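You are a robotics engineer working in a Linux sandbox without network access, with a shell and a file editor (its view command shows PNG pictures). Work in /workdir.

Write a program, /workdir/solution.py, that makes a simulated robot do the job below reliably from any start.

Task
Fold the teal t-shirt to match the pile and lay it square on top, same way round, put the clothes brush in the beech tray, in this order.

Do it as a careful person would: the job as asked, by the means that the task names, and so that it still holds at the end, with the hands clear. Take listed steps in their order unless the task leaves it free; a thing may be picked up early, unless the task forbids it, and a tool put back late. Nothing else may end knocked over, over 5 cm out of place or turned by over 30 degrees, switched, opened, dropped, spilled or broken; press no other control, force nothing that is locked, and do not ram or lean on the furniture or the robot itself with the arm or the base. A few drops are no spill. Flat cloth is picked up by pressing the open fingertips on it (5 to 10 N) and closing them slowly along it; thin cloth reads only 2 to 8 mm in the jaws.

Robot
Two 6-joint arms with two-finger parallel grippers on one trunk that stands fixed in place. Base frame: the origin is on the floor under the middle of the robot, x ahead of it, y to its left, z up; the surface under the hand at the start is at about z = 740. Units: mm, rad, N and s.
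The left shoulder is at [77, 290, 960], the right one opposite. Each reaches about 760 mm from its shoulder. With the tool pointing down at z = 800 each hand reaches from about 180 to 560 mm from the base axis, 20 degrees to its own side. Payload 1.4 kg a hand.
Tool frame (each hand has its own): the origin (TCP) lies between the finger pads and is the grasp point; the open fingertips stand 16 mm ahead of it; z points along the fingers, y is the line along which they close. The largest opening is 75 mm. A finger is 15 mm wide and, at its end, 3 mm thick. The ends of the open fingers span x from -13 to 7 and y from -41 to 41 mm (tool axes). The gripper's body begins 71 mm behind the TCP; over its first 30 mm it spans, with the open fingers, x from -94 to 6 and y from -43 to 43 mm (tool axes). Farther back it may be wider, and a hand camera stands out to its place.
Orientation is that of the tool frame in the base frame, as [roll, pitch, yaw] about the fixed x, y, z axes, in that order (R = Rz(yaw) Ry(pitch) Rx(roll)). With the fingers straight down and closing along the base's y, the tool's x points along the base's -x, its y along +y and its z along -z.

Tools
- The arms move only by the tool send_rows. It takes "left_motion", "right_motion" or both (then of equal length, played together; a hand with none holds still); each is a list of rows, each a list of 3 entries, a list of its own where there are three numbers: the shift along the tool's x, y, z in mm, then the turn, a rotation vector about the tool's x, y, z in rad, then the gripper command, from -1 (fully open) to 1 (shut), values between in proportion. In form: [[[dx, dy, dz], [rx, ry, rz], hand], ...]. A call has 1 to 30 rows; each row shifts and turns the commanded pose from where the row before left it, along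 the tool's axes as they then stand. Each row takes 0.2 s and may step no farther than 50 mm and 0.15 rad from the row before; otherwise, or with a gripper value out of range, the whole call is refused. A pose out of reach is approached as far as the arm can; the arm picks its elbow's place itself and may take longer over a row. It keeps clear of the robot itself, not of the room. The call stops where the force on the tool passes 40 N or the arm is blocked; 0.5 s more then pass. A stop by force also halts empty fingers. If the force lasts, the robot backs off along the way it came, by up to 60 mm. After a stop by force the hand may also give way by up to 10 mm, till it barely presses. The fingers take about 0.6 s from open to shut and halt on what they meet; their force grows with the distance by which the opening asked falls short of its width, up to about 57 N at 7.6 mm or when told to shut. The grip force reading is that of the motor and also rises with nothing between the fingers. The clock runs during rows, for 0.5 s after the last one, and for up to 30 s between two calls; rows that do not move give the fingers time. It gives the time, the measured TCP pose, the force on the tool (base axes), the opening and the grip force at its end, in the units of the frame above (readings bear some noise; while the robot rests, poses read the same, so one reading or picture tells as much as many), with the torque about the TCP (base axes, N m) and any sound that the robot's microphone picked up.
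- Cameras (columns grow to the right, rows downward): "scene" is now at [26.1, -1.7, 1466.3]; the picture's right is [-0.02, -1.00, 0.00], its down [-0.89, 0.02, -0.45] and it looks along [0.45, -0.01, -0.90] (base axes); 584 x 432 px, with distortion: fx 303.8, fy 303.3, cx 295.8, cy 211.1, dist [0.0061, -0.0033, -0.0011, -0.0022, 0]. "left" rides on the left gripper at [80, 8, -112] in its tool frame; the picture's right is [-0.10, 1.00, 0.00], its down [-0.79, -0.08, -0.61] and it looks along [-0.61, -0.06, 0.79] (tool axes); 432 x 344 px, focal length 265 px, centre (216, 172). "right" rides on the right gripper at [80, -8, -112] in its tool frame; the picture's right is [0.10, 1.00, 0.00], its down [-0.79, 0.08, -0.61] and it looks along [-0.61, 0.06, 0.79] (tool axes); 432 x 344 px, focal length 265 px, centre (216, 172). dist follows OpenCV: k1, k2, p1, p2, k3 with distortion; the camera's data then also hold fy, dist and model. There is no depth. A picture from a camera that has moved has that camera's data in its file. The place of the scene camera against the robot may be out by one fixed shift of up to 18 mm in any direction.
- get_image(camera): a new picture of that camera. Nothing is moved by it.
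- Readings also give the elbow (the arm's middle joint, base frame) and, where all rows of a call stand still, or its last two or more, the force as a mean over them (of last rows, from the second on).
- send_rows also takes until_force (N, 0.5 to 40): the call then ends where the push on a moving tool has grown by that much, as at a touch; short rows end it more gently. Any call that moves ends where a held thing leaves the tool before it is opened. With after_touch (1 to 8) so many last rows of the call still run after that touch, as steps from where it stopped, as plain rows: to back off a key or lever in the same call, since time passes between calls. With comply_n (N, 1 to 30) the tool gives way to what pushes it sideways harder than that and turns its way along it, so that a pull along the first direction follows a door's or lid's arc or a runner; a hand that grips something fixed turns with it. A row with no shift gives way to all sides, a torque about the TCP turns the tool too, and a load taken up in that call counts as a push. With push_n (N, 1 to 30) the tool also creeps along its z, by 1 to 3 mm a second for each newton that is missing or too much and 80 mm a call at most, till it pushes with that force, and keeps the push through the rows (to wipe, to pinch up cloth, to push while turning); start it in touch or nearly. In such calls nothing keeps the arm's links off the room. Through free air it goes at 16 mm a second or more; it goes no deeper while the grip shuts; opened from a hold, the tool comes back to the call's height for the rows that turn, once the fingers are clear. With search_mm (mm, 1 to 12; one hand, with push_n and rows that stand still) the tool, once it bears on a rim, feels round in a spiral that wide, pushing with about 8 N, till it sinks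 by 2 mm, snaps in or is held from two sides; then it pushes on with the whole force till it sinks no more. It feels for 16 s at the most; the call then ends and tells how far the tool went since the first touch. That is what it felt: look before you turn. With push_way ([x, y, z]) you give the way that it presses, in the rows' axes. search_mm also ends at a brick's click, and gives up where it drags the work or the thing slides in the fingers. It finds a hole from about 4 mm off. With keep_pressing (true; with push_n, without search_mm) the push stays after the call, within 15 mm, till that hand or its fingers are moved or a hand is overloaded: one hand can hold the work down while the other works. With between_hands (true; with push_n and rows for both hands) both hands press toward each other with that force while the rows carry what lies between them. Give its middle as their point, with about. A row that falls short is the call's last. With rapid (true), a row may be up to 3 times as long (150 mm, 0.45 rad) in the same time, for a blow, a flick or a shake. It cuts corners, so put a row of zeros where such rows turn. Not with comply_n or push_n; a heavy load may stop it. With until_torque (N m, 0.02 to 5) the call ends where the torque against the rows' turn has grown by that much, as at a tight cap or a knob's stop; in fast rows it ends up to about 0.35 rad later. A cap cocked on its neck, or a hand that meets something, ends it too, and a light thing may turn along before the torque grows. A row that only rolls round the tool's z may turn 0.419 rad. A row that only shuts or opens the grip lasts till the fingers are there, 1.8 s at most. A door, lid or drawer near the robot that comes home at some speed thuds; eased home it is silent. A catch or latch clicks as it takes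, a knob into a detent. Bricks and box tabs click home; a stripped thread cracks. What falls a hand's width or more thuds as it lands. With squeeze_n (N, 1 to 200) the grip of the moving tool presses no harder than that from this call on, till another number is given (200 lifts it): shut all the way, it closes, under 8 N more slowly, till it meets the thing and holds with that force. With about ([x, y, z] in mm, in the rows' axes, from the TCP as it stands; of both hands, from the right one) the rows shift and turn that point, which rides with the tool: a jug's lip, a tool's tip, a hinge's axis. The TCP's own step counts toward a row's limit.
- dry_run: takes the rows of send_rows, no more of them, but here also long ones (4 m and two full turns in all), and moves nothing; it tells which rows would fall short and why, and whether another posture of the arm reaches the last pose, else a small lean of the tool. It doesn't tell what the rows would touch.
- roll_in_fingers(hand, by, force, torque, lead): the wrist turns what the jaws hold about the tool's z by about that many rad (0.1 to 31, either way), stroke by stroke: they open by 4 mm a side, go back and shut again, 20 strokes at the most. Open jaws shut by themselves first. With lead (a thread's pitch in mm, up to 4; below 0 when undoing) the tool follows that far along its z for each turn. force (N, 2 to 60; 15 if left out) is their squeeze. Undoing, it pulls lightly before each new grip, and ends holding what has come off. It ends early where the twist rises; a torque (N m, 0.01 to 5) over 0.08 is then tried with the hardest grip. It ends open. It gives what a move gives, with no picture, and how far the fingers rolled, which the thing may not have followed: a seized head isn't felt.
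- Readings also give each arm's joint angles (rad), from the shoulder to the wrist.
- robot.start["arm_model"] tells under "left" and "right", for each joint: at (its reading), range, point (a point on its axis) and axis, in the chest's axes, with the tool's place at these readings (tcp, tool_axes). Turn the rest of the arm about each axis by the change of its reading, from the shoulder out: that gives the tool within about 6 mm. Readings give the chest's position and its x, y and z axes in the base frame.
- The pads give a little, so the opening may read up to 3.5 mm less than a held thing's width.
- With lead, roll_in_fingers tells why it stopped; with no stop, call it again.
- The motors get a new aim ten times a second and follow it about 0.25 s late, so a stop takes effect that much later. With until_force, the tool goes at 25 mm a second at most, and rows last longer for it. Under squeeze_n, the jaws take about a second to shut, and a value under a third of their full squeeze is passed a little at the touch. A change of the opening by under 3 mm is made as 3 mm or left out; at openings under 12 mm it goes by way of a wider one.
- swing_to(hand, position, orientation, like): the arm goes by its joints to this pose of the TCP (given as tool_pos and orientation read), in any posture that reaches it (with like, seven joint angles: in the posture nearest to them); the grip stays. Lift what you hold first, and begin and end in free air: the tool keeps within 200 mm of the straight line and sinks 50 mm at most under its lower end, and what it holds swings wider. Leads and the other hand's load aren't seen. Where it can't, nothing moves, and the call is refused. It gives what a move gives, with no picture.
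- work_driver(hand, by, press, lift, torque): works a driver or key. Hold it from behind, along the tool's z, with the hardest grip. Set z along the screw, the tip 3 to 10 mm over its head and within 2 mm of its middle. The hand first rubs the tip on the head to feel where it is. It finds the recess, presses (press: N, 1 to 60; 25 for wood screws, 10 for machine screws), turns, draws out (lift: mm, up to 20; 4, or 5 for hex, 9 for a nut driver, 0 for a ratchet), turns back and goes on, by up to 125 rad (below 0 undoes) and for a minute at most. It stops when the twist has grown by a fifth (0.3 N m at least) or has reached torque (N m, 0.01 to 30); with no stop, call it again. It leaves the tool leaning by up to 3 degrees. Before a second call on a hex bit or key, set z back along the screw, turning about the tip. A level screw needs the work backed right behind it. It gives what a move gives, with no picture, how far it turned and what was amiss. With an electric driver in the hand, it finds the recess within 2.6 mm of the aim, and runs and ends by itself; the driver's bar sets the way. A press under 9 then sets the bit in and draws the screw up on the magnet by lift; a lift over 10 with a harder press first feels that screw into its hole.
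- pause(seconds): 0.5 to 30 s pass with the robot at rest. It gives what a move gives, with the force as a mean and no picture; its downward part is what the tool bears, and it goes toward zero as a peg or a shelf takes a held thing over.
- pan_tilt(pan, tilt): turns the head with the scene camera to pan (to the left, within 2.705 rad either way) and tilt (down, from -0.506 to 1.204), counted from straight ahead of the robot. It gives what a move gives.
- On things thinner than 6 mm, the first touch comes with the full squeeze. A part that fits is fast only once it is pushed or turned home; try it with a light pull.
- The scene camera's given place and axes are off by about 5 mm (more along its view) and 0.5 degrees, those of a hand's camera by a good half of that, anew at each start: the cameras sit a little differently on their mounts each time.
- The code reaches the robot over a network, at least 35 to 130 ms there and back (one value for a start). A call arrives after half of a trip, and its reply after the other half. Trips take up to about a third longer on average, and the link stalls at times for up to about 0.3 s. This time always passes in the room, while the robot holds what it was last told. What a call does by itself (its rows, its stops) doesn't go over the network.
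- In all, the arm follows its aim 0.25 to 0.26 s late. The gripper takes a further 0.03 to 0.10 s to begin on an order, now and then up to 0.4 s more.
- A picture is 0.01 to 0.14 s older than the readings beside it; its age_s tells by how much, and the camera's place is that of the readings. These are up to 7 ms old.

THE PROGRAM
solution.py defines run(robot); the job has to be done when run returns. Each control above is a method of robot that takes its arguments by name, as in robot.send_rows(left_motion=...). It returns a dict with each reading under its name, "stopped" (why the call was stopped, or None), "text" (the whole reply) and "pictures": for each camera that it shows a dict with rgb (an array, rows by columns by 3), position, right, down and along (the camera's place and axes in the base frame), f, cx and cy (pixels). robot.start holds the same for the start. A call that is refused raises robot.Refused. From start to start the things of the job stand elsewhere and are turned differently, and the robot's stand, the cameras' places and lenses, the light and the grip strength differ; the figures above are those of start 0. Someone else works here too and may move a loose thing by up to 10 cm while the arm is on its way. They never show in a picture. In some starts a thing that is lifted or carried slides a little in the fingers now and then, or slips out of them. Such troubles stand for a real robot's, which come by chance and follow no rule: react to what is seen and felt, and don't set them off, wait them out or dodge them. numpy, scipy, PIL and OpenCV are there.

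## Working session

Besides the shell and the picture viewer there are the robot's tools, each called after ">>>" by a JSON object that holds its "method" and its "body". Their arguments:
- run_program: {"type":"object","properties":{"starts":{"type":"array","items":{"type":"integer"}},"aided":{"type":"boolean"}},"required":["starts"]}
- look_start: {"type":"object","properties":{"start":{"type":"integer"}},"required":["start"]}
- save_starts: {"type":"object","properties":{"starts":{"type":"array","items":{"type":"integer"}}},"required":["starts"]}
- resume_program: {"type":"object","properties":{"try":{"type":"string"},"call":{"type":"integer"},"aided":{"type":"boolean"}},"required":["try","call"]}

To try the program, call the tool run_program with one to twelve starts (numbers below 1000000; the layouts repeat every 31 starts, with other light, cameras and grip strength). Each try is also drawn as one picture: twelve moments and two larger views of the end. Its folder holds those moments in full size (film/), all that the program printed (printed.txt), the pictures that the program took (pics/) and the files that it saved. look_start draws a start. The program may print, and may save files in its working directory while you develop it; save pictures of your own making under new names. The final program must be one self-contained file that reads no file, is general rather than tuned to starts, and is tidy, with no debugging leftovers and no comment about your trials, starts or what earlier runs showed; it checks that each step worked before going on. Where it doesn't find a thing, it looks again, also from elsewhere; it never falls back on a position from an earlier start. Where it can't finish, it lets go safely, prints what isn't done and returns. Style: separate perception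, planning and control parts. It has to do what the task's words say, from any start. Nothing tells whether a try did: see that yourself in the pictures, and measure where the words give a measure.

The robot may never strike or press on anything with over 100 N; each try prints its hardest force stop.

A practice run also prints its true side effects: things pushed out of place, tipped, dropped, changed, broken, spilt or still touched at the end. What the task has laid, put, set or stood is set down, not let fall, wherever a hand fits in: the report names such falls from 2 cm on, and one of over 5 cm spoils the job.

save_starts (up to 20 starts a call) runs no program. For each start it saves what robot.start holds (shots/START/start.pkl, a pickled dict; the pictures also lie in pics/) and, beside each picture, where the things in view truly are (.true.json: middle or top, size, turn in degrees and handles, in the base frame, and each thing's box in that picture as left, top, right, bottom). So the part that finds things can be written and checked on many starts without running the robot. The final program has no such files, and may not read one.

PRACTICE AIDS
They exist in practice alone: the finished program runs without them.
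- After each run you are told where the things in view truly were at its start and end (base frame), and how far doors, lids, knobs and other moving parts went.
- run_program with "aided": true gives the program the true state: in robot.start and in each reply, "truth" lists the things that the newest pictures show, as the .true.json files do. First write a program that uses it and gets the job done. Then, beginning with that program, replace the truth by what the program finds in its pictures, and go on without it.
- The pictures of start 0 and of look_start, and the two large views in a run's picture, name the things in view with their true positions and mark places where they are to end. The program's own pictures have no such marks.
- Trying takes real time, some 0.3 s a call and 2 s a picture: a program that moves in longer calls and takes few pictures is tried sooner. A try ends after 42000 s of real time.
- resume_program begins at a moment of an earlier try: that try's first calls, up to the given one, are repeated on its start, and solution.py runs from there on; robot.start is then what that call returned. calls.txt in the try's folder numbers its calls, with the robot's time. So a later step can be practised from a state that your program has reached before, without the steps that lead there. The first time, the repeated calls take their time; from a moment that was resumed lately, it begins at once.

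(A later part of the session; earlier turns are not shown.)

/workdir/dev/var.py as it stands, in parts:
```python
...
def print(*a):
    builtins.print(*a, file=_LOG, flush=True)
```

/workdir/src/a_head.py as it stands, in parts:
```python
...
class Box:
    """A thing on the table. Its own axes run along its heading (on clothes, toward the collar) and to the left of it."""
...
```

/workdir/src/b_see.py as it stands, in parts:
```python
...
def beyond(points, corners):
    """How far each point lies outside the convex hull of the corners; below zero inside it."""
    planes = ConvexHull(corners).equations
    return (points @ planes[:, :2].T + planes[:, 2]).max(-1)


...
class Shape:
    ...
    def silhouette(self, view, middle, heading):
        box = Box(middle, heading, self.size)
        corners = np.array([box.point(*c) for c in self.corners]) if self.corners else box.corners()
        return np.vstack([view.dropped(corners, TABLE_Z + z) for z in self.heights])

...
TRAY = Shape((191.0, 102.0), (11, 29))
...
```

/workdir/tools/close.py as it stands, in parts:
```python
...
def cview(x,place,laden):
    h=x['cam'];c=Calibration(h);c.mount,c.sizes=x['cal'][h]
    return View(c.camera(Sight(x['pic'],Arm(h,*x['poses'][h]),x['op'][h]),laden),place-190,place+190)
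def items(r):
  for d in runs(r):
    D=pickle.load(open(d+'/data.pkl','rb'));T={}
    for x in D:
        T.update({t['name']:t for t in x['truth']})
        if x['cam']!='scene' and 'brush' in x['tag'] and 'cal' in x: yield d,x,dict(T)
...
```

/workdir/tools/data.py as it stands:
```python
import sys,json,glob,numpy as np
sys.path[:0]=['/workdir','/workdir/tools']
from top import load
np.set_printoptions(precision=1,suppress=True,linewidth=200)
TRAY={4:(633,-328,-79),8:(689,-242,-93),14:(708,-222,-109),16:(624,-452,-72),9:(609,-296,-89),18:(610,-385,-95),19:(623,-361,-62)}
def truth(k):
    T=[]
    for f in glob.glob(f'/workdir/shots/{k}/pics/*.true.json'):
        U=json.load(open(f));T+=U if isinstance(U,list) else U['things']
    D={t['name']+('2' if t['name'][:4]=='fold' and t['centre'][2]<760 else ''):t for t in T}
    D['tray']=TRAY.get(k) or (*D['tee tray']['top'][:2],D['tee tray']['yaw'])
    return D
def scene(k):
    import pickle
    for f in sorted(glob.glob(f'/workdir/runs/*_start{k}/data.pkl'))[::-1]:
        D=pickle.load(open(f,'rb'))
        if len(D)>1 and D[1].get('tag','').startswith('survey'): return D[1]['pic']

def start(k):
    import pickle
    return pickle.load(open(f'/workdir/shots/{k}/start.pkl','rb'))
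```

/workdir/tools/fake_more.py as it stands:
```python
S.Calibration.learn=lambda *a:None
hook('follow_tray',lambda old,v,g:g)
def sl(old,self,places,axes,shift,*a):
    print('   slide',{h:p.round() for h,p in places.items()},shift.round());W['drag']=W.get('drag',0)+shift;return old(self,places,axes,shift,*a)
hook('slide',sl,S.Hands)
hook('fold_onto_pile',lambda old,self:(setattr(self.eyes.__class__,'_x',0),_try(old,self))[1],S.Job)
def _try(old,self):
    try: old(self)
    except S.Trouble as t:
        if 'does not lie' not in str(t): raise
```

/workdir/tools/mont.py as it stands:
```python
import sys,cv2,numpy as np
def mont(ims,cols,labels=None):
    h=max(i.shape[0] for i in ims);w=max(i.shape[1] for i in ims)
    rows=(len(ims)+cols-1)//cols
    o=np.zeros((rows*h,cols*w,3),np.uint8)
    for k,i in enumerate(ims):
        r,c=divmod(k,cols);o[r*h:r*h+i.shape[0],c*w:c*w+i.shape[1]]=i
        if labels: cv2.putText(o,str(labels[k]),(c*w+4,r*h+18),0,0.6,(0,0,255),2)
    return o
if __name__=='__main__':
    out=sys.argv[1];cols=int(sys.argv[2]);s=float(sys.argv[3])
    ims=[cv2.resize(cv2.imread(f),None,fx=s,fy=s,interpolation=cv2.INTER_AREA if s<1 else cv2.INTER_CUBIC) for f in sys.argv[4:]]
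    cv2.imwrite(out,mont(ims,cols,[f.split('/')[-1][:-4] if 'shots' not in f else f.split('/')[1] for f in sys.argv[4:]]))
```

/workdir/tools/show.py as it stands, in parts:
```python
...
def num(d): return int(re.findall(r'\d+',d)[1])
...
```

```bash
cd /workdir && cat src/f_job.py
```

```text
# ---------------------------------------------------------------------------------------------
# Control: looking
# ---------------------------------------------------------------------------------------------

class Eyes:
    """Takes the pictures, and looks again, also from elsewhere, for what one of them does not show."""

    def __init__(self, robot, hands):
        self.robot, self.hands = robot, hands
        self.pan, self.fix, self.view = None, None, None

    def picture(self, camera):
        return self.robot.get_image(camera=camera)["pictures"][camera]

    def look(self, pan=0.0):
        """A new view of the whole table, with the hands out of the way."""
        pictures = []
        if pan != self.pan:
            self.robot.pan_tilt(pan=pan, tilt=1.2)
            pictures.append(self.picture("scene"))
        self.hands.park()
        pictures.append(self.picture("scene"))
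        if pan != self.pan:
            self.pan, self.fix = pan, aim_scene_camera(pictures)
        self.view = View(Camera(pictures[-1], self.fix))

    def find(self, name, finder, fresh=True):
        """What a finder makes of the table."""
        for pan in ([] if fresh else [None]) + [self.pan or 0.0, 0.3, -0.3]:
            if pan is not None:
                self.look(pan)
            found = finder(self.view)
            if found is not None:
                return found
        raise Trouble(f"the {name} is not to be seen")

    def sight(self, hand):
        return Sight(self.picture(hand), Arm(hand, *self.hands.reading(hand)), self.hands.opening(hand))

    def close_view(self, hand, place, laden=False):
        """The table round a place, as a hand's camera sees it."""
        return View(self.hands.calibration[hand].camera(self.sight(hand), laden), place - 190, place + 190)

    def calibrate(self, hand, shirt):
        """Shows a hand the shirt from many sides, to learn how far its readings are off."""
        self.hands.park()
        sights = []
        for stop in sight_stops(shirt, hand):
            self.hands.move(stop)
            sights.append(self.sight(hand))
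        self.hands.calibration[hand].learn(sights, [1] * (len(sights) - 1) + [2], shirt)


# ---------------------------------------------------------------------------------------------
# Control: the job, step by step
# ---------------------------------------------------------------------------------------------

LEAST_CLOTH = 1.0  # the opening under which the fingers are empty
BOTH_LAYERS = 2.4  # the opening from which they hold the shirt's front and back


class Job:
    def __init__(self, robot):
        self.hands = Hands(robot)
        self.eyes = Eyes(robot, self.hands)
        self.home = self.pile = self.tray = self.site = None
        self.to_do = ["fold the t-shirt and lay it on the pile", "put the clothes brush in the tray"]

    def survey(self):
        """Finds the things, chooses the site for the folding and clears it of the brush."""
        self.home = self.pile = self.eyes.find("pile", find_pile)
        self.tray = self.eyes.find("tray", find_tray, fresh=False)
        brush = self.eyes.find("brush", find_brush, fresh=False)
        clutter = find_clutter(self.eyes.view, brush)
        clutter = clutter[self.tray.distance(clutter) > 60]
        self.site = plan_strip(self.tray, clutter)
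        rest = plan_brush_rest(self.site, self.pile, clutter)
        self.calibrate_hands()
        for attempt in range(6):
            brush = self.eyes.find("brush", find_brush, fresh=attempt > 0)
            if norm(brush.middle - rest.middle) < 30:
                return
            self.shift_brush("left", brush, rest)
        raise Trouble("the brush could not be moved out of the way")

    def calibrate_hands(self):
        for _ in range(3):
            shirt = self.see_shirt(fresh=False)
            for hand in ("right", "left"):
                self.eyes.calibrate(hand, shirt)
            if norm(self.see_shirt().mean(0) - shirt.mean(0)) < 12:
                return
        raise Trouble("the t-shirt does not lie still")

    def see_shirt(self, fresh=True):
        return self.eyes.find("t-shirt", lambda view: find_shirt(view, self.pile), fresh)

    def see_strip(self, fresh=True):
        """The outline of the shirt with its sides folded under, and the box along it."""
        outline = self.see_shirt(fresh)
        outline = self.eyes.view.lifted(outline, STRIP_Z)
        return outline, measure_strip(outline, self.site.heading)

    def see_pile(self, guess, shape=PILE, strip=None, fresh=True):
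        self.pile = self.eyes.find("pile", lambda view: follow_pile(view, guess, shape, strip), fresh)

    def push_pile(self, arcs, shape=PILE, strip=None):
        self.hands.skim(*push_course(self.pile, arcs, topped=shape is TOPPED_PILE))
        self.see_pile(reduce(lambda pile, step: arc(pile, *step), arcs, self.pile), shape, strip)

    def take_cloth(self, pinches, opening, thickness=LEAST_CLOTH, **more):
        """Pinches the cloth, again farther in and harder where a hand holds less than a thickness. Gives the tool axes."""
        wanting = None
        for attempt in range(5):
            places, axes = pinches(3.0 * attempt)
            self.hands.pinch({h: places[h] for h in wanting or places}, axes, opening + 4 * attempt, press=6.5 + 0.9 * attempt, **more)
            wanting = [h for h in places if self.hands.opening(h) < (thickness if attempt < 3 else LEAST_CLOTH)]
            if not wanting:
                return axes
            self.hands.let_go(wanting, opening, 30)
        raise Trouble("the cloth could not be pinched")

    def carry_cloth(self, parts, let_go):
        for stops in parts:
            if min(self.hands.opening(h) for h in HANDS) < LEAST_CLOTH / 2:
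                raise Trouble("the cloth slipped from the fingers")
            self.hands.move(*stops)
        self.hands.move(*let_go)

    def draw_shirt_near(self):
        """Slides the shirt toward the robot if its shoulder lies too far off. Gives its outline."""
        shirt = self.see_shirt(fresh=False)
        for _ in range(3):
            draw = plan_draw(shirt)
            if draw is None:
                break
            self.hands.slide(*draw)
            shirt = self.see_shirt()
        return shirt

    def fold_sides(self):
        """Makes the shirt into a strip on the site."""
        hands = self.hands
        shirt = self.draw_shirt_near()
        self.take_cloth(lambda deeper: fold_line_pinch(shirt, "right", deeper), PINCH_OPENING, BOTH_LAYERS)
        hem = hands.aim["right"][0][:2]
        hands.move(Stop({"right": at(hem + (18, -4), 775)}, pace=15),
                   Stop({"right": at(hem + (43, -24), 790)}, {"right": tool_axes(15, 35, 80)}))
        self.take_cloth(lambda deeper: fold_line_pinch(shirt, "left", deeper), PINCH_OPENING)
        self.carry_cloth(*wrap_course({h: hands.aim[h][0] for h in HANDS}, self.site))

    def fetch_pile(self):
        """Slides the pile up to the strip's hem."""
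        _, strip = self.see_strip()
        if abs(strip.size[0] - STRIP_SIZE[0]) > 70 or abs(strip.size[1] - STRIP_SIZE[1]) > 70:
            raise Trouble("the t-shirt's sides are not folded under")
        berth = pile_berth(strip)
        self.see_pile(self.pile, fresh=False)
        self.home = self.pile
        for _ in range(3):
            for _ in range(3):
                if not can_straddle(self.pile, self.home, berth):
                    self.push_pile(plan_fetch(self.pile, berth, self.tray), strip=strip)
            if self.berth_pile(berth, strip):
                return
        raise Trouble("the pile could not be brought up to the t-shirt")

    def berth_pile(self, berth, strip):
        """Guides the pile to its berth with both hands, once more if it ends a little off. Tells whether it is there."""
        start, aim, gap = self.pile, berth.at(berth.point(0, 4), berth.heading + 2.5), 24
        for slack in (1.0, 1.8):
            self.hands.skim(*berth_course(start, aim, gap))
            self.see_pile(berth, strip=strip)
            shift, turned = berth.middle - self.pile.middle, wrap(berth.heading - self.pile.heading)
            miss = np.abs([*berth.axes() @ shift, turned]) / (13, 8, 4)
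            if miss.max() < slack or miss.max() > 3:
                break
            start, aim, gap = aim, aim.at(aim.middle + shift, aim.heading + turned), 11
        return miss.max() < slack

    def fold_onto_pile(self):
        shirt, strip = self.see_strip(fresh=False)
        axes = self.take_cloth(lambda deeper: middle_pinches(strip, shirt, deeper), 42, top=TABLE_Z + 4, clear=26)
        self.carry_cloth(*flip_course({h: self.hands.tip(h) for h in HANDS}, axes, strip, self.pile))
        self.see_pile(self.pile, TOPPED_PILE)
        if sum(map(area, self.eyes.view.outlines(self.eyes.view.teal, 2000))) > 2 * math.prod(PILE.size):
            raise Trouble("the t-shirt does not lie on the pile")

    def shirt_is_neat(self):
        """Whether the shirt lies within the outline of the pile."""
        outlines = self.eyes.view.outlines(self.eyes.view.teal, 2000, 12)
        silhouette = TOPPED_PILE.silhouette(self.eyes.view, self.pile.middle, self.pile.heading)
        return all(beyond(outline, silhouette).max() < 25 for outline in outlines)

    def return_pile(self, shape=TOPPED_PILE):
        """Turns the pile back and pushes it to where it stood."""
        home = self.home
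        for _ in range(2):
            if wrap(self.pile.heading - home.heading) > 20:
                turned_back = home.at((max(home.middle[0], 305), self.pile.middle[1] - 10), home.heading + 2)
                self.hands.skim(*twist_course(self.pile, turned_back, self.tray))
                self.see_pile(turned_back, shape)
        for _ in range(3):
            if self.pile.local(home.middle)[1] < -20:
                self.push_pile(plan_return(self.pile, home), shape)
        if not self.pile_is_home():
            raise Trouble("the pile could not be put back")

    def pile_is_home(self):
        return norm(self.pile.middle - self.home.middle) < 45 and abs(wrap(self.pile.heading - self.home.heading)) < 25

    def grasp_brush(self, hand, brush):
        """Takes the brush after a close look. Tells whether the hand holds it."""
        hands, z = self.hands, TABLE_Z + BRUSH_GRIP
        for _ in range(3):
            axes = {hand: brush_axes(hand, brush, z)[0]}
            hands.move(Stop({hand: at(brush.middle, z) - 70 * axes[hand][:, 2]}, axes, FULL_OPENING, pace=45))
            seen = find_brush(self.eyes.close_view(hand, brush.middle))
            if seen is None:
                return False
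            moved = norm(seen.middle - brush.middle) > 18 or abs(wrap(seen.heading - brush.heading, 180)) > 15
            brush = seen
            if not moved:
                tips, axes = {hand: at(brush.middle, z)}, {hand: brush_axes(hand, brush, z)[0]}
                tips[hand][2] += 30 * abs(axes[hand][2, 1])
                hands.move(Stop(tips, axes, pace=12), Stop(tips, axes, 0, rows=2), Stop(tips, axes, rows=3))
                if self.holds_brush(hand):
                    return True
                hands.let_go([hand], FULL_OPENING)
        return False

    def holds_brush(self, hand):
        return 24 < self.hands.opening(hand) < 55

    def shift_brush(self, hand, brush, goal, into_tray=False):
        """One try at taking the brush and setting it down at a goal. If the tray is gone from there, the brush is put back."""
        hands = self.hands
        if not self.grasp_brush(hand, brush):
            return
        start, axes = hands.pose(hand)
        pitch = -math.degrees(math.asin(axes[2, 0]))
        z, clearance = (start[2] + TRAY_FLOOR, TRAY_RIM + 10) if into_tray else (start[2], 15)

        def carry(goal):
            for stop in carry_course(hand, hands.tip(hand), goal, z, pitch, clearance, self.pile):
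                if self.holds_brush(hand):
                    hands.move(stop)

        carry(goal)
        if into_tray and self.holds_brush(hand):
            tray = follow_tray(self.eyes.close_view(hand, goal.middle, laden=True), self.tray)
            if tray is None:
                goal, z = brush.at(start[:2], heading(axes[:2, 0])), start[2]
                carry(goal)
            else:
                goal = goal.at(tray.middle, tray.heading)
        if self.holds_brush(hand):
            axes, droop = brush_axes(hand, goal, z, pitch)
            hands.move(Stop({hand: at(goal.middle, z + droop + clearance - 5)}, {hand: axes}, pace=10),
                       Stop({hand: at(goal.middle, z + droop)}, {hand: axes}, pace=7))
        hands.let_go([hand], BRUSH.size[1] + 14, 70)

    def put_brush_in_tray(self):
        """The left hand brings the brush within the reach of the right one, which lays it in the tray."""
        for attempt in range(9):
            brush = self.eyes.find("brush", find_brush, fresh=attempt > 0)
            self.tray = self.eyes.find("tray", find_tray, fresh=False)
            if self.tray.distance(brush.corners(-8)).max() < 0:
                return
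            if brush.middle[1] > 120:
                self.shift_brush("left", brush, HANDOVER)
            else:
                self.shift_brush("right", brush, brush.at(self.tray.middle, self.tray.heading), into_tray=True)
        raise Trouble("the brush does not lie in the tray")

    def work(self):
        self.survey()
        self.fold_sides()
        self.fetch_pile()
        self.fold_onto_pile()
        self.return_pile()
        self.to_do.pop(0)
        if not self.shirt_is_neat():
            print("The t-shirt lies on the pile, but not quite square.")
        self.put_brush_in_tray()
        self.to_do.pop(0)

    def give_up(self):
        """Lets go, leaves the pile where it stood and takes the hands away."""
        self.hands.set_down()
        self.hands.park()
        if self.home is not None and not self.pile_is_home():
            self.see_pile(self.pile)
            self.return_pile(PILE)


def run(robot):
    job = Job(robot)
    for stage in (job.work, job.give_up, job.hands.park):
        try:
            stage()
            break
        except (Trouble, robot.Refused) as trouble:
            print(f"Stopped: {trouble}.")
    for step in job.to_do:
        print(f"Not done: {step}.")
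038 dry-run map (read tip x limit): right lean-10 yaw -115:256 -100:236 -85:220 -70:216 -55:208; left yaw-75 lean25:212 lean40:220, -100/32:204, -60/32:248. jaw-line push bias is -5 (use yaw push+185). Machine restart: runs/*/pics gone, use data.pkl
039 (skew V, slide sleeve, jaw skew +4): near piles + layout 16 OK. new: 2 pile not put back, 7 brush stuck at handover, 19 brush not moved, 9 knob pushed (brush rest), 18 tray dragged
039 causes: 7 close-view colour threshold; 19 brush moved during descent & lies on its side (finder must accept); 18 follow_tray false None + put-back too low hooked tray; 9 low carry swept knob, yaw flipped 180 at tray heading 90; 2 skim aborts in return push. tools/pics.py COLS RUN:start:n
```

```bash
cd /workdir && cat tools/close.py tools/ed.py tools/rep.py; ls runs | tail -40; cat tools/lg.sh tools/seen.sh
```

```text
"""close.py RUNS : finders on all stored close views"""
import sys;sys.path.insert(0,'/workdir/tools')
from show import *
import solution as S
S.log=lambda *a:None
def cview(x,place,laden):
    h=x['cam'];c=Calibration(h);c.mount,c.sizes=x['cal'][h]
    return View(c.camera(Sight(x['pic'],Arm(h,*x['poses'][h]),x['op'][h]),laden),place-190,place+190)
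def items(r):
  for d in runs(r):
    D=pickle.load(open(d+'/data.pkl','rb'));T={}
    for x in D:
        T.update({t['name']:t for t in x['truth']})
        if x['cam']!='scene' and 'brush' in x['tag'] and 'cal' in x: yield d,x,dict(T)
if __name__=='__main__':
  for d,x,T in items(sys.argv[1]):
    laden='grasp' not in x['tag']
    t=T.get('tee tray') if laden else T['clothes brush']
    if t is None: continue
    b=Box(np.array((t.get('top') or t['centre'])[:2]),t['yaw']+90*(not laden),(TRAY if laden else BRUSH).size)
    v=cview(x,b.middle,laden)
    f=follow_tray(v,b.at(b.middle+(4,3),b.heading+1)) if laden else find_brush(v)
    m=v.seen&(beyond(v.grid,(TRAY if laden else BRUSH).silhouette(v,b.middle,b.heading))<0)
    r=v.redness[m&v.warm]
    print(d[-11:].replace('start',''),x['n'],x['cam'][0],'tray ' if laden else 'brush',None if f is None else np.round([*b.local(f.middle),wrap(f.heading-b.heading,180)]),'warm %.2f'%v.warm[m].mean(),'red',(100*np.percentile(r,(10,50,90))).round() if len(r) else '')
def sub(f,a,b):
    f='/workdir/'+f;s=open(f).read();assert s.count(a)==1,(f,s.count(a),a);open(f,'w').write(s.replace(a,b))
def cut(f,a,z,b):
    """replace from the start of a up to (not including) z"""
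    f='/workdir/'+f;s=open(f).read();assert s.count(a)==1,(f,s.count(a),a);i=s.index(a);j=s.index(z,i+1) if z else len(s);open(f,'w').write(s[:i]+b+s[j:])
"""rep.py RUN : one line a start: pinches, strip, berth error, packet against the top box, pile against its start"""
import sys;sys.path.insert(0,'/workdir/tools')
from show import *
I=lambda v:' '.join(f'{x:.0f}' for x in np.ravel(v))
def shirt(x): return next((t for t in x['truth'] if t['name'].startswith('teal')),None)
def packet(x):
    B=boxes(x);t=shirt(x)
    if not B or not t: return '-'
    c=B[0].local(np.array(t['corners'])[:,:2]);c=[c[np.argmax(c@d)] for d in ((1,1),(1,-1),(-1,1),(-1,-1))]
    h=B[0].local(np.array(t['own_corners'])[:2,:2])
    return f"top L{c[0][1]:.0f} R{-c[1][1]:.0f} a{c[0][0]:.0f},{c[1][0]:.0f} fold L{c[2][1]:.0f} R{-c[3][1]:.0f} a{c[2][0]:.0f},{c[3][0]:.0f} neck {I(B[0].local(np.array(t['neck'][:2])))} hem {I(h[:,0])} z{t['top_z']-776:.0f}"
def rel(B,ref): return '/'.join(I([*r.local(b.middle),wrap(b.heading-r.heading)]) for b,r in zip(B,ref))
if __name__=='__main__':
  for d in runs(sys.argv[1],[int(k) for k in sys.argv[2:]]):
    D=pickle.load(open(d+'/data.pkl','rb'));L=open(d+'/log.txt').read()
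    s=f"{num(d)}: "+' '.join(h[0]+o for h,o in re.findall(r'PINCH (\w+) .* ([\d.]+)\n',L))
    x=pick(D,'berth');t=shirt(x);B=boxes(x)
    if t and B:
        c=B[0].local(np.array(t['corners'])[:,:2]);c=np.array([c[np.argmax(c@d)] for d in ((1,1),(1,-1),(-1,1),(-1,-1))]);s+=f" | strip {I(c[:,1]*[1,-1,1,-1])} gap {c[2:,0].mean()-117:.0f}"
    s+=' | '+packet(pick(D,'end'))+'\n      berth '+rel(B[1:],B)+' drag '+rel(boxes(pick(D,'laid'))[:1],B)+' back '+rel(boxes(pick(D,'back')),boxes(D[1]))+' end '+rel(boxes(pick(D,'end')),boxes(D[1]))
    T={t['name']:t for t in pick(D,'end')['truth']};b=T.get('clothes brush');tr=T.get('tee tray')
    if b and tr: s+=' brush '+I([*Box(np.array(tr['top'][:2]),tr['yaw'],0).local(np.array(b['centre'][:2])),b['centre'][2]-761,b['tilt']])
    print(s,'TEXT%d'%L.count('TEXT') if 'TEXT' in L else '')
032_start16
032_start17
032_start18
032_start19
033_start4
034_start0
034_start12
034_start4
034_start7
035_start0
035_start1
035_start12
035_start4
036_start1
036_start4
037_start0
037_start1
037_start10
037_start12
037_start13
037_start16
037_start17
037_start2
037_start3
037_start5
037_start7
037_start8
038_start2
039_start0
039_start10
039_start11
039_start14
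039_start15
039_start16
039_start18
039_start19
039_start2
039_start6
039_start7
039_start9
#!/bin/sh
# lg.sh RUNDIR [pattern] : compact log
grep -v "truth c" $1/log.txt | sed -e 's/ y=\[[^]]*\]//; s/ gf=.*//; s/ wall=[0-9]*//; s/\. / /g; s/\.\]/]/g; s/  */ /g' | awk '/^#/{printf "\n"} {printf "%s", $0}' | grep -v ">park" | grep -E "${2:-.}" | cut -c1-260
#!/bin/sh
# seen.sh RUNDIR : what was seen, against the truth
grep -E "pic |SEEN|NOTE|truth|!!|TEXT" $1/log.txt | grep -v ndarray | sed -e 's/Box(np.array(//; s/\.0//g; s/\.,/,/g; s/  */ /g; s/truth //; s/)//g' | awk '/^#/{printf "\n"} {printf "%s", $0}' | grep -E "${2:-.}" | cut -c1-330
```

```bash
cd /workdir && cat tools/fake.py; cat tools/show.py; cat tools/pics.py
```

```text
"""Runs solution.py on a kinematic stand-in, to catch slips of the pen and poses out of reach."""
import sys,pickle,numpy as np,importlib.util,time
sys.path.insert(0,'/workdir/tools')
import data
from scipy.spatial.transform import Rotation as Rot
import solution as S
def margin(a): return min((516.2-a.stretch)/100,2.059-a.lift,3.054-a.bend,1.536-abs(a.nod),1.536-abs(a.sway),2.059-abs(a.roll))
class Fake:
    class Refused(Exception):pass
    def __init__(s,k):
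        s.start=data.start(k);s.d=dict(s.start);s.p=data.scene(k)
    def send_rows(s,**a):
        s.d=dict(s.d);A={}
        n=len(a.get('left_motion',a.get('right_motion')))
        for h in('left','right'):
            p=np.array(s.d[h+'_tool_pos']);R=Rot.from_euler('xyz',s.d[h+'_orientation']).as_matrix()
            if h+'_motion' not in a: A[h]=[S.Arm(h,p+R@S.FINGERTIP,R)]*n;continue
            rows=a[h+'_motion'];assert len(rows)<=30
            A[h]=[]
            for d,r,g in rows:
                assert np.linalg.norm(d)<=50 and np.linalg.norm(r)<=.15 and abs(g)<=1,(d,r,g)
                p=p+R@d;R=R@Rot.from_rotvec(r).as_matrix();A[h].append(S.Arm(h,p+R@S.FINGERTIP,R))
            w=min(A[h],key=margin)
            if margin(w)<0: print('   !! OUT OF REACH',S._where(),h,round(margin(w),2),w.tip.round(),np.round([w.stretch,w.bend,w.nod,w.sway,w.roll],2).tolist())
            w=max(A[h],key=lambda a:a.strain(700)[6:].max());b=w.strain(700)[6:].max()*120
            if b>6 and w.tip[2]>735: print('   !! PLATE',S._where(),h,round(b),w.tip.round())
            y=min((a.spheres()[0][:,1]-a.spheres()[1]).min() for a in A[h])
            if y<s.wall+8: print('   !! WALL',S._where(),round(y-s.wall))
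            s.d[h+'_tool_pos']=p;s.d[h+'_orientation']=Rot.from_matrix(R).as_euler('xyz');s.d[h+'_opening']=max(38 if 'brush' in S._where() else 3,(1-g)*37.5);s.d[h+'_grasp_force']=57*(g>.99)
        g=[l.gaps_to(r).min() for l,r in zip(A['left'],A['right'])];i=int(np.argmin(g))
        if g[i]<15: print('   !! GAP',S._where(),round(g[i]),A['left'][i].tip.round(),A['right'][i].tip.round())
        s.d['time_s']=round(s.d['time_s']+.2*n+.6,1)
        return s.d
    def get_image(s,camera): return dict(s.d,pictures={camera:s.p})
    def pan_tilt(s,**k): return s.d
    def pause(s,**k): return s.d
def outline(b):
    c=b.corners();return np.vstack([np.linspace(c[i],c[(i+1)%4],int(S.norm(c[i]-c[(i+1)%4])/1.5)) for i in range(4)])
W={}
def hook(name,f,obj=S):
    old=getattr(obj,name);setattr(obj,name,lambda *a,**k:f(old,*a,**k))
def sb(old,self,hand,brush,goal,*a,**k):
    r=old(self,hand,brush,goal,*a,**k);W['brush']=goal
    if hand=='right': print('   tilt',round(np.degrees(np.arccos(-self.hands.aim[hand][1][2,2]))),'end')
    return r
hook('shift_brush',sb,S.Job)
hook('find_brush',lambda old,v:W.get('brush') or old(v))
hook('wrap_course',lambda old,h,s:(W.update(strip=S.Box(s.point(10,0),s.heading,(482,205))),old(h,s))[1])
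hook('find_shirt',lambda old,v,p:outline(W['strip']) if 'strip' in W else old(v,p)+W.get('drag',0))
def pc(old,p,arcs,**k):
    q=p
    for a in arcs:q=S.arc(q,*a)
    W['pile']=q;k['topped'] or print('   arcs end',p.middle.round(),round(p.heading),np.round(arcs).tolist(),q.middle.round(),round(q.heading),q.corners()[2].round());return old(p,arcs,**k)
hook('push_course',pc)
hook('follow_pile',lambda old,v,g,*a:S.replace(W.pop("pile",g),size=S.PILE.size))
exec(open('/workdir/tools/fake_more.py').read())
if __name__=='__main__':
    for k in sys.argv[1:]:
        W.clear();r=Fake(int(k));r.wall=data.truth(int(k))['folded teal t-shirt']['centre'][1]-278;t=time.time();S.run(r);print('== end',k,r.d['time_s'],'cpu',round(time.time()-t))
"""show.py RUN what[,what] [-k starts] : rectified crops (strip, berth, laid, end) with the true boxes"""
import sys,glob,re,pickle,argparse
sys.path.insert(0,'/workdir/tools')
from data import *
from solution import *
from mont import mont
def runs(r,k=None):
    D=[d for x in r.split(',') for d in glob.glob(f'/workdir/runs/{x}_*')]
    return [d for d in sorted(D,key=lambda d:[int(x) for x in re.findall(r'\d+',d)]) if (not k or num(d) in k) and os.path.exists(d+'/data.pkl')]
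def num(d): return int(re.findall(r'\d+',d)[1])
def pick(D,what):
    S=[x for x in D if x['cam']=='scene']
    f=dict(first=('survey',-1),strip=('see_strip',0),pushed=('fetch_pile>see_pile',0),berth=('fetch_pile',-1),drawn=('draw_shirt',-1),laid=('fold_onto',0),tidy=('fold_onto',-1),back=('return_pile',0),end=('',-1))[what]
    S=[x for x in S if f[0] in x['tag']] or S[-1:]
    return S[f[1]]
def boxes(x): return [Box(np.array(t['centre'][:2]),t['yaw']+90,(244,215)) for t in sorted((t for t in x['truth'] if t['name'][:4]=='fold'),key=lambda t:-t['centre'][2])]
def crop(x,b,half,z,s):
    A,L=np.meshgrid(np.arange(half[0],-half[0],-1/s),np.arange(half[1],-half[1],-1/s),indexing='ij')
    P=b.middle+np.stack([A,L],-1)@b.axes()
    return (255*(np.nan_to_num(Camera(x['pic'],x['fix'] if x['fix'] is not None else np.zeros(6)).colours(np.dstack([P,A*0+z])))[:,:,::-1]/255)**.7).astype('u1').copy()
if __name__=='__main__':
    a=argparse.ArgumentParser();a.add_argument('run');a.add_argument('t');a.add_argument('-k',type=int,nargs='*');a.add_argument('-s',type=float,default=.7);a.add_argument('-c',type=int,default=6);a=a.parse_args()
    ims=[];R=runs(a.run,a.k)
    for d in R:
        D=pickle.load(open(d+'/data.pkl','rb'));col=[]
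        for w in a.t.split(','):
            x=pick(D,w);B=boxes(x)
            if w=='strip': im=crop(x,Box(np.array([424.,177]),77,0),(270,170),746,a.s)
            elif w in('first','drawn'): im=crop(x,Box(np.array([470.,40]),0,0),(280,330),746,a.s)
            elif w=='berth': im=crop(x,Box(np.array([394.,47]),77,0),(400,170),746,a.s)
            else:
                if not B:
                    v=View(Camera(x['pic'],x['fix']));B=[follow_pile(v,find_pile(v),TOPPED_PILE)]
                im=crop(x,B[0],(170,170),793,a.s)
                for b,c in zip(B[:1],((0,0,255),)): cv2.polylines(im,[np.round((170-B[0].local(b.corners()))*a.s)[:,::-1].astype('i4')],True,c)
            col.append(im)
        ims.append(np.vstack(col) if len(R)>1 else mont(col,len(col)))
    cv2.imwrite('/workdir/v/a.png',mont(ims,min(a.c,len(ims)),[num(d) for d in R]))
"""pics.py RUN_start:n ... : raw pictures by call number"""
import sys,pickle,cv2,numpy as np;sys.path.insert(0,'/workdir/tools')
from mont import mont
ims=[];C={}
for a in sys.argv[2:]:
    r,k,n=a.split(':');D=C.setdefault((r,k),pickle.load(open(f'/workdir/runs/{r}_start{k}/data.pkl','rb')))
    im=next(x for x in D if x['n']==int(n))['pic']['rgb'];im=np.array(im,'u1')[:,:,::-1]
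    ims.append(cv2.resize(im,(432,344)) if im.shape[1]!=432 else im.copy())
cv2.imwrite('/workdir/v/a.png',mont(ims,int(sys.argv[1]),[a[4:] for a in sys.argv[2:]]))
```

```bash
cd /workdir && OMP_NUM_THREADS=1 python3 tools/close.py 036,037,039 2>&1 | cut -c1-100
```

```text
/036_1 34 l brush [ 8. -5.  2.] warm 0.78 red [62. 64. 66.]
/036_4 34 l brush [-2.  4. -1.] warm 0.82 red [59. 60. 63.]
/036_4 103 l brush [-2. -1.  1.] warm 0.87 red [58. 59. 62.]
/036_4 112 r brush [-8.  2. -1.] warm 0.84 red [56. 58. 61.]
/036_4 116 r tray  [4. 7. 0.] warm 0.98 red [34. 38. 50.]
/036_4 125 r brush [-7.  1. -1.] warm 0.85 red [56. 58. 60.]
/036_4 129 r tray  [-3.  8.  0.] warm 0.58 red [35. 46. 52.]
/037_0 34 l brush [ 3. -2. -2.] warm 0.84 red [61. 62. 64.]
/037_1 34 l brush [ 8. -5.  3.] warm 0.76 red [62. 64. 66.]
/037_1 106 l brush [2. 3. 0.] warm 0.84 red [60. 61. 64.]
/037_1 115 r brush [ 3. -2.  0.] warm 0.83 red [61. 62. 64.]
/037_1 119 r tray  [-2. -3.  1.] warm 0.85 red [46. 51. 53.]
/037_2 34 l brush [-6.  4. -3.] warm 0.79 red [62. 63. 65.]
/037_3 34 l brush None warm 0.87 red [58. 60. 62.]
/037_3 38 l brush [ 6. -1.  3.] warm 0.82 red [59. 61. 63.]
/037_3 109 l brush [6. 3. 1.] warm 0.81 red [60. 61. 64.]
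/037_3 118 r brush [2. 1. 0.] warm 0.87 red [57. 60. 62.]
/037_3 122 r tray  [-4.  2.  1.] warm 0.95 red [45. 50. 52.]
/037_5 34 l brush [ 7. -3. -2.] warm 0.82 red [60. 62. 63.]
/037_5 101 l brush [ 1. -2.  1.] warm 0.85 red [60. 61. 63.]
/037_5 110 r brush [ 5. -2.  2.] warm 0.83 red [60. 61. 63.]
/037_5 114 r tray  None warm 0.70 red [37. 44. 50.]
/037_5 122 r brush [ 6. -2. -1.] warm 0.83 red [59. 61. 63.]
/037_5 126 r tray  None warm 0.62 red [37. 46. 50.]
/037_5 134 r brush [ 6. -3.  1.] warm 0.83 red [60. 61. 63.]
/037_5 138 r tray  [-5. -4.  0.] warm 0.78 red [39. 50. 53.]
/037_7 34 l brush [-4. -1. -2.] warm 0.83 red [58. 60. 62.]
/037_8 34 l brush [0. 4. 1.] warm 0.82 red [61. 62. 64.]
/037_8 119 l brush [ 1. -2.  1.] warm 0.85 red [61. 63. 64.]
/037_8 128 r brush [-5. -0.  1.] warm 0.85 red [59. 61. 63.]
/037_8 132 r tray  [-3.  2.  2.] warm 0.97 red [51. 52. 53.]
037_10 34 l brush [2. 1. 1.] warm 0.86 red [61. 63. 65.]
037_12 34 l brush [ 5. -2. -2.] warm 0.84 red [62. 64. 66.]
037_12 105 l brush [11.  4.  2.] warm 0.78 red [61. 62. 64.]
037_12 114 r brush [ 3. -0.  0.] warm 0.88 red [61. 62. 64.]
037_12 118 r tray  [-2.  3.  2.] warm 0.67 red [42. 48. 52.]
037_13 34 l brush [-1.  0. -1.] warm 0.88 red [61. 62. 64.]
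037_13 104 l brush [1. 0. 1.] warm 0.89 red [59. 61. 63.]
037_13 113 r brush [-3. -1. -0.] warm 0.89 red [58. 60. 62.]
037_13 117 r tray  [-4.  4.  1.] warm 0.79 red [49. 51. 53.]
037_16 34 l brush [ 1.  2. -0.] warm 0.86 red [62. 63. 65.]
037_17 34 l brush [ 1.  0. -1.] warm 0.85 red [62. 63. 65.]
037_17 98 l brush [ 0.  1. -0.] warm 0.86 red [62. 63. 65.]
037_17 107 r brush [ 2. -2. -2.] warm 0.84 red [62. 63. 65.]
037_17 112 r tray  [ 5. -0. -1.] warm 0.79 red [51. 53. 54.]
037_17 121 r brush [ 2. -1.  1.] warm 0.84 red [62. 63. 65.]
037_17 126 r tray  [-4.  2.  3.] warm 0.77 red [39. 47. 53.]
/039_0 36 l brush [ 2. -2. -1.] warm 0.84 red [61. 62. 64.]
/039_0 110 l brush [-0.  3. -0.] warm 0.85 red [60. 61. 64.]
/039_0 119 r brush [3. 1. 0.] warm 0.87 red [59. 61. 62.]
/039_0 124 r tray  [-3.  4.  2.] warm 0.77 red [49. 51. 54.]
/039_2 36 l brush [-6.  4. -4.] warm 0.79 red [62. 63. 66.]
/039_6 36 l brush [ 1. -8. -1.] warm 0.77 red [62. 63. 65.]
/039_6 104 l brush [-7. -4. -1.] warm 0.83 red [61. 62. 63.]
/039_6 113 r brush [ 1. -4.  4.] warm 0.85 red [59. 60. 62.]
/039_6 117 r tray  [-5.  4. -0.] warm 0.77 red [41. 48. 51.]
/039_7 36 l brush [-4. -2. -2.] warm 0.83 red [58. 60. 62.]
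/039_7 102 l brush [-3.  2.  2.] warm 0.85 red [58. 60. 62.]
/039_7 111 r brush None warm 0.84 red [54. 57. 60.]
/039_7 115 r brush None warm 0.85 red [54. 57. 59.]
/039_7 119 r brush None warm 0.85 red [54. 57. 59.]
/039_7 123 r brush None warm 0.84 red [54. 57. 59.]
/039_7 127 r brush None warm 0.84 red [54. 57. 60.]
/039_7 131 r brush None warm 0.85 red [54. 57. 60.]
/039_7 135 r brush None warm 0.84 red [54. 57. 59.]
/039_7 139 r brush None warm 0.84 red [54. 57. 60.]
/039_9 36 l brush [13. -1. -3.] warm 0.78 red [61. 63. 64.]
/039_9 110 l brush [0. 2. 2.] warm 0.88 red [60. 61. 64.]
/039_9 119 r brush [ 0.  1. -0.] warm 0.85 red [60. 62. 63.]
/039_9 123 r tray  [-3. -1. -0.] warm 1.00 red [47. 51. 52.]
039_10 36 l brush [-3.  1.  1.] warm 0.85 red [61. 63. 65.]
039_10 104 l brush [-2.  1.  0.] warm 0.86 red [62. 63. 65.]
039_10 113 r brush [-4. -0.  0.] warm 0.85 red [62. 63. 64.]
039_10 118 r tray  [-4.  1. -0.] warm 0.77 red [46. 50. 51.]
039_11 36 l brush [-6.  4. -1.] warm 0.80 red [61. 62. 64.]
039_11 123 l brush [-4. -0.  2.] warm 0.85 red [61. 62. 63.]
039_11 132 r brush [-3.  3.  0.] warm 0.83 red [59. 60. 63.]
039_11 137 r tray  [-4.  3.  1.] warm 0.89 red [50. 52. 53.]
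039_14 36 l brush [-4.  1.  2.] warm 0.86 red [60. 61. 63.]
039_14 101 l brush [-4.  1.  3.] warm 0.85 red [60. 61. 63.]
039_14 110 r brush [-3.  1. -0.] warm 0.87 red [59. 60. 62.]
039_14 114 r tray  [-4.  2.  0.] warm 0.95 red [43. 48. 50.]
039_15 36 l brush [ 7. -5.  4.] warm 0.77 red [58. 61. 62.]
039_15 113 l brush None warm 0.84 red [54. 57. 60.]
039_15 117 l brush [0. 3. 4.] warm 0.84 red [55. 57. 61.]
039_15 126 r brush [4. 2. 4.] warm 0.86 red [56. 59. 61.]
039_15 130 r tray  [0. 3. 1.] warm 0.87 red [47. 53. 55.]
039_16 36 l brush [1. 2. 0.] warm 0.85 red [62. 63. 65.]
039_16 114 l brush [-4.  1.  3.] warm 0.87 red [61. 63. 65.]
039_16 123 r brush [ 1. -1. -0.] warm 0.86 red [61. 62. 64.]
039_16 128 r tray  [-2.  6.  1.] warm 0.77 red [49. 53. 54.]
039_18 36 l brush [2. 2. 1.] warm 0.84 red [58. 60. 62.]
039_18 110 l brush [3. 5. 2.] warm 0.81 red [57. 58. 60.]
039_18 119 r brush [-4.  3.  1.] warm 0.84 red [58. 60. 62.]
039_18 123 r tray  None warm 0.63 red [34. 41. 49.]
039_19 36 l brush [-4.  0.  1.] warm 0.85 red [61. 62. 64.]
039_19 40 l brush None warm 0.76 red [56. 62. 64.]
039_19 44 l brush None warm 0.68 red [56. 62. 65.]
039_19 48 l brush None warm 0.67 red [58. 62. 65.]
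039_19 52 l brush None warm 0.68 red [57. 62. 65.]
039_19 56 l brush [ -7.  -6. -14.] warm 0.68 red [57. 62. 65.]
039_19 60 l brush [ -6.  -4. -11.] warm 0.69 red [57. 62. 65.]
```

```bash
cd /workdir && python3 tools/pics.py 3 039:19:36 039:19:40 039:19:44 037:3:34 039:18:123 037:5:126 && sh tools/lg.sh runs/039_start19 | sed -n 36,50p
```

```text
#39 survey>shift_brush>grasp_brush t=56.9  l tip=[362 275 822] err=[-1 -2 0] rot=0 z=[-0 -0 -1] F=[-1 0 -1] op=75.0
#40 pic left survey>shift_brush>grasp_brush NOTE find_brush NoneType
#42 pic scene survey truth folded [362.0, -475.0, 771.0] -1.0 truth folded [359.0, -473.0, 750.0] -4.0 NOTE find_brush Box(np.array([325., 317]), 30.2, (118, 43)) SEEN brush Box(np.array([325., 317]), 30.2, (118, 43))
#43 survey>shift_brush>grasp_brush t=61.9  l tip=[321 316 819] err=[-4 -1 -3] rot=1 z=[-0.01 0 -1 ] F=[-2 -0 0] op=75.0
#44 pic left survey>shift_brush>grasp_brush NOTE find_brush NoneType
#46 pic scene survey truth folded [362.0, -475.0, 771.0] -1.0 truth folded [359.0, -473.0, 750.0] -4.0 NOTE find_brush Box(np.array([325., 316]), 33.8, (118, 43)) SEEN brush Box(np.array([325., 316]), 33.8, (118, 43))
#47 survey>shift_brush>grasp_brush t=66.8  l tip=[321 315 818] err=[-4 -0 -4] rot=1 z=[-0.01 0.01 -1 ] F=[-1 0 1] op=75.0
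#48 pic left survey>shift_brush>grasp_brush NOTE find_brush NoneType
#50 pic scene survey truth folded [362.0, -475.0, 771.0] -1.0 truth folded [359.0, -473.0, 750.0] -4.0 NOTE find_brush Box(np.array([325., 317]), 32.5, (118, 43)) SEEN brush Box(np.array([325., 317]), 32.5, (118, 43))
#51 survey>shift_brush>grasp_brush t=71.8  l tip=[321 316 819] err=[-4 -1 -3] rot=1 z=[-0.01 -0 -1 ] F=[-2 -1 0] op=75.0
#52 pic left survey>shift_brush>grasp_brush NOTE find_brush NoneType
#54 pic scene survey truth folded [362.0, -475.0, 771.0] -1.0 truth folded [359.0, -473.0, 750.0] -4.0 NOTE find_brush Box(np.array([324., 317]), 29.6, (118, 43)) SEEN brush Box(np.array([324., 317]), 29.6, (118, 43))
#55 survey>shift_brush>grasp_brush t=76.7  l tip=[320 317 820] err=[-4 -0 -2] rot=0 z=[-0.01 0 -1 ] F=[-4 -1 0] op=75.0
#56 pic left survey>shift_brush>grasp_brush NOTE find_brush NoneType
#58 pic scene survey truth folded [362.0, -475.0, 771.0] -1.0 truth folded [359.0, -473.0, 750.0] -4.0 NOTE find_brush Box(np.array([324., 317]), 29.8, (118, 43)) SEEN brush Box(np.array([324., 317]), 29.8, (118, 43))
```

View /workdir/v/a.png

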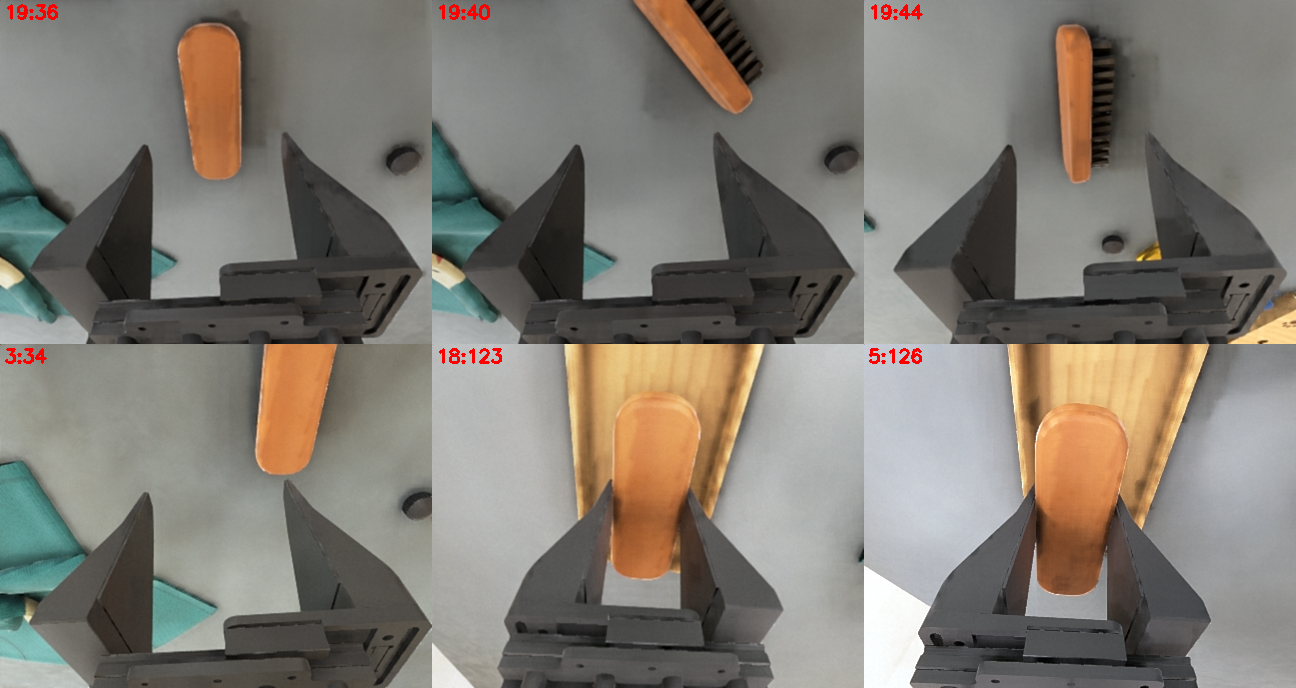

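```bash
cd /workdir && cat > /tmp/a.py <<'E'
import sys;sys.path.insert(0,'/workdir/tools')
from close import *
ims=[]
for d,x,T in items('037,039'):
    if (num(d),x['n']) in ((18,123),(5,126),(5,114),(9,123)):
        t=T['tee tray'];b=Box(np.array(t['top'][:2]),t['yaw'],TRAY.size);v=cview(x,b.middle,True)
        e=beyond(v.grid,TRAY.silhouette(v,b.middle,b.heading))<0
        ims.append(np.dstack([v.seen*90,v.warm*255,e*255]).astype('u1'))
        im=np.array(x['pic']['rgb']);print(im[20,150:330:20].tolist(),im[100,50])
cv2.imwrite('/workdir/v/a.png',np.hstack(ims))
E
python3 /tmp/a.py
```

```text
[[151, 108, 66], [181, 133, 85], [221, 189, 130], [221, 187, 126], [219, 188, 127], [217, 184, 127], [210, 174, 117], [197, 153, 99], [124, 88, 54]] [180 185 193]
[[253, 216, 148], [136, 96, 61], [229, 189, 128], [237, 195, 129], [240, 199, 132], [228, 182, 118], [226, 179, 118], [228, 182, 117], [198, 146, 96]] [195 199 207]
[[130, 128, 120], [210, 168, 106], [174, 122, 71], [206, 161, 96], [205, 159, 95], [211, 166, 102], [197, 146, 88], [193, 142, 85], [175, 123, 74]] [164 163 154]
[[168, 121, 75], [222, 176, 109], [232, 197, 129], [226, 183, 115], [229, 190, 123], [227, 188, 124], [226, 184, 120], [209, 159, 102], [165, 116, 67]] [187 186 186]
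```

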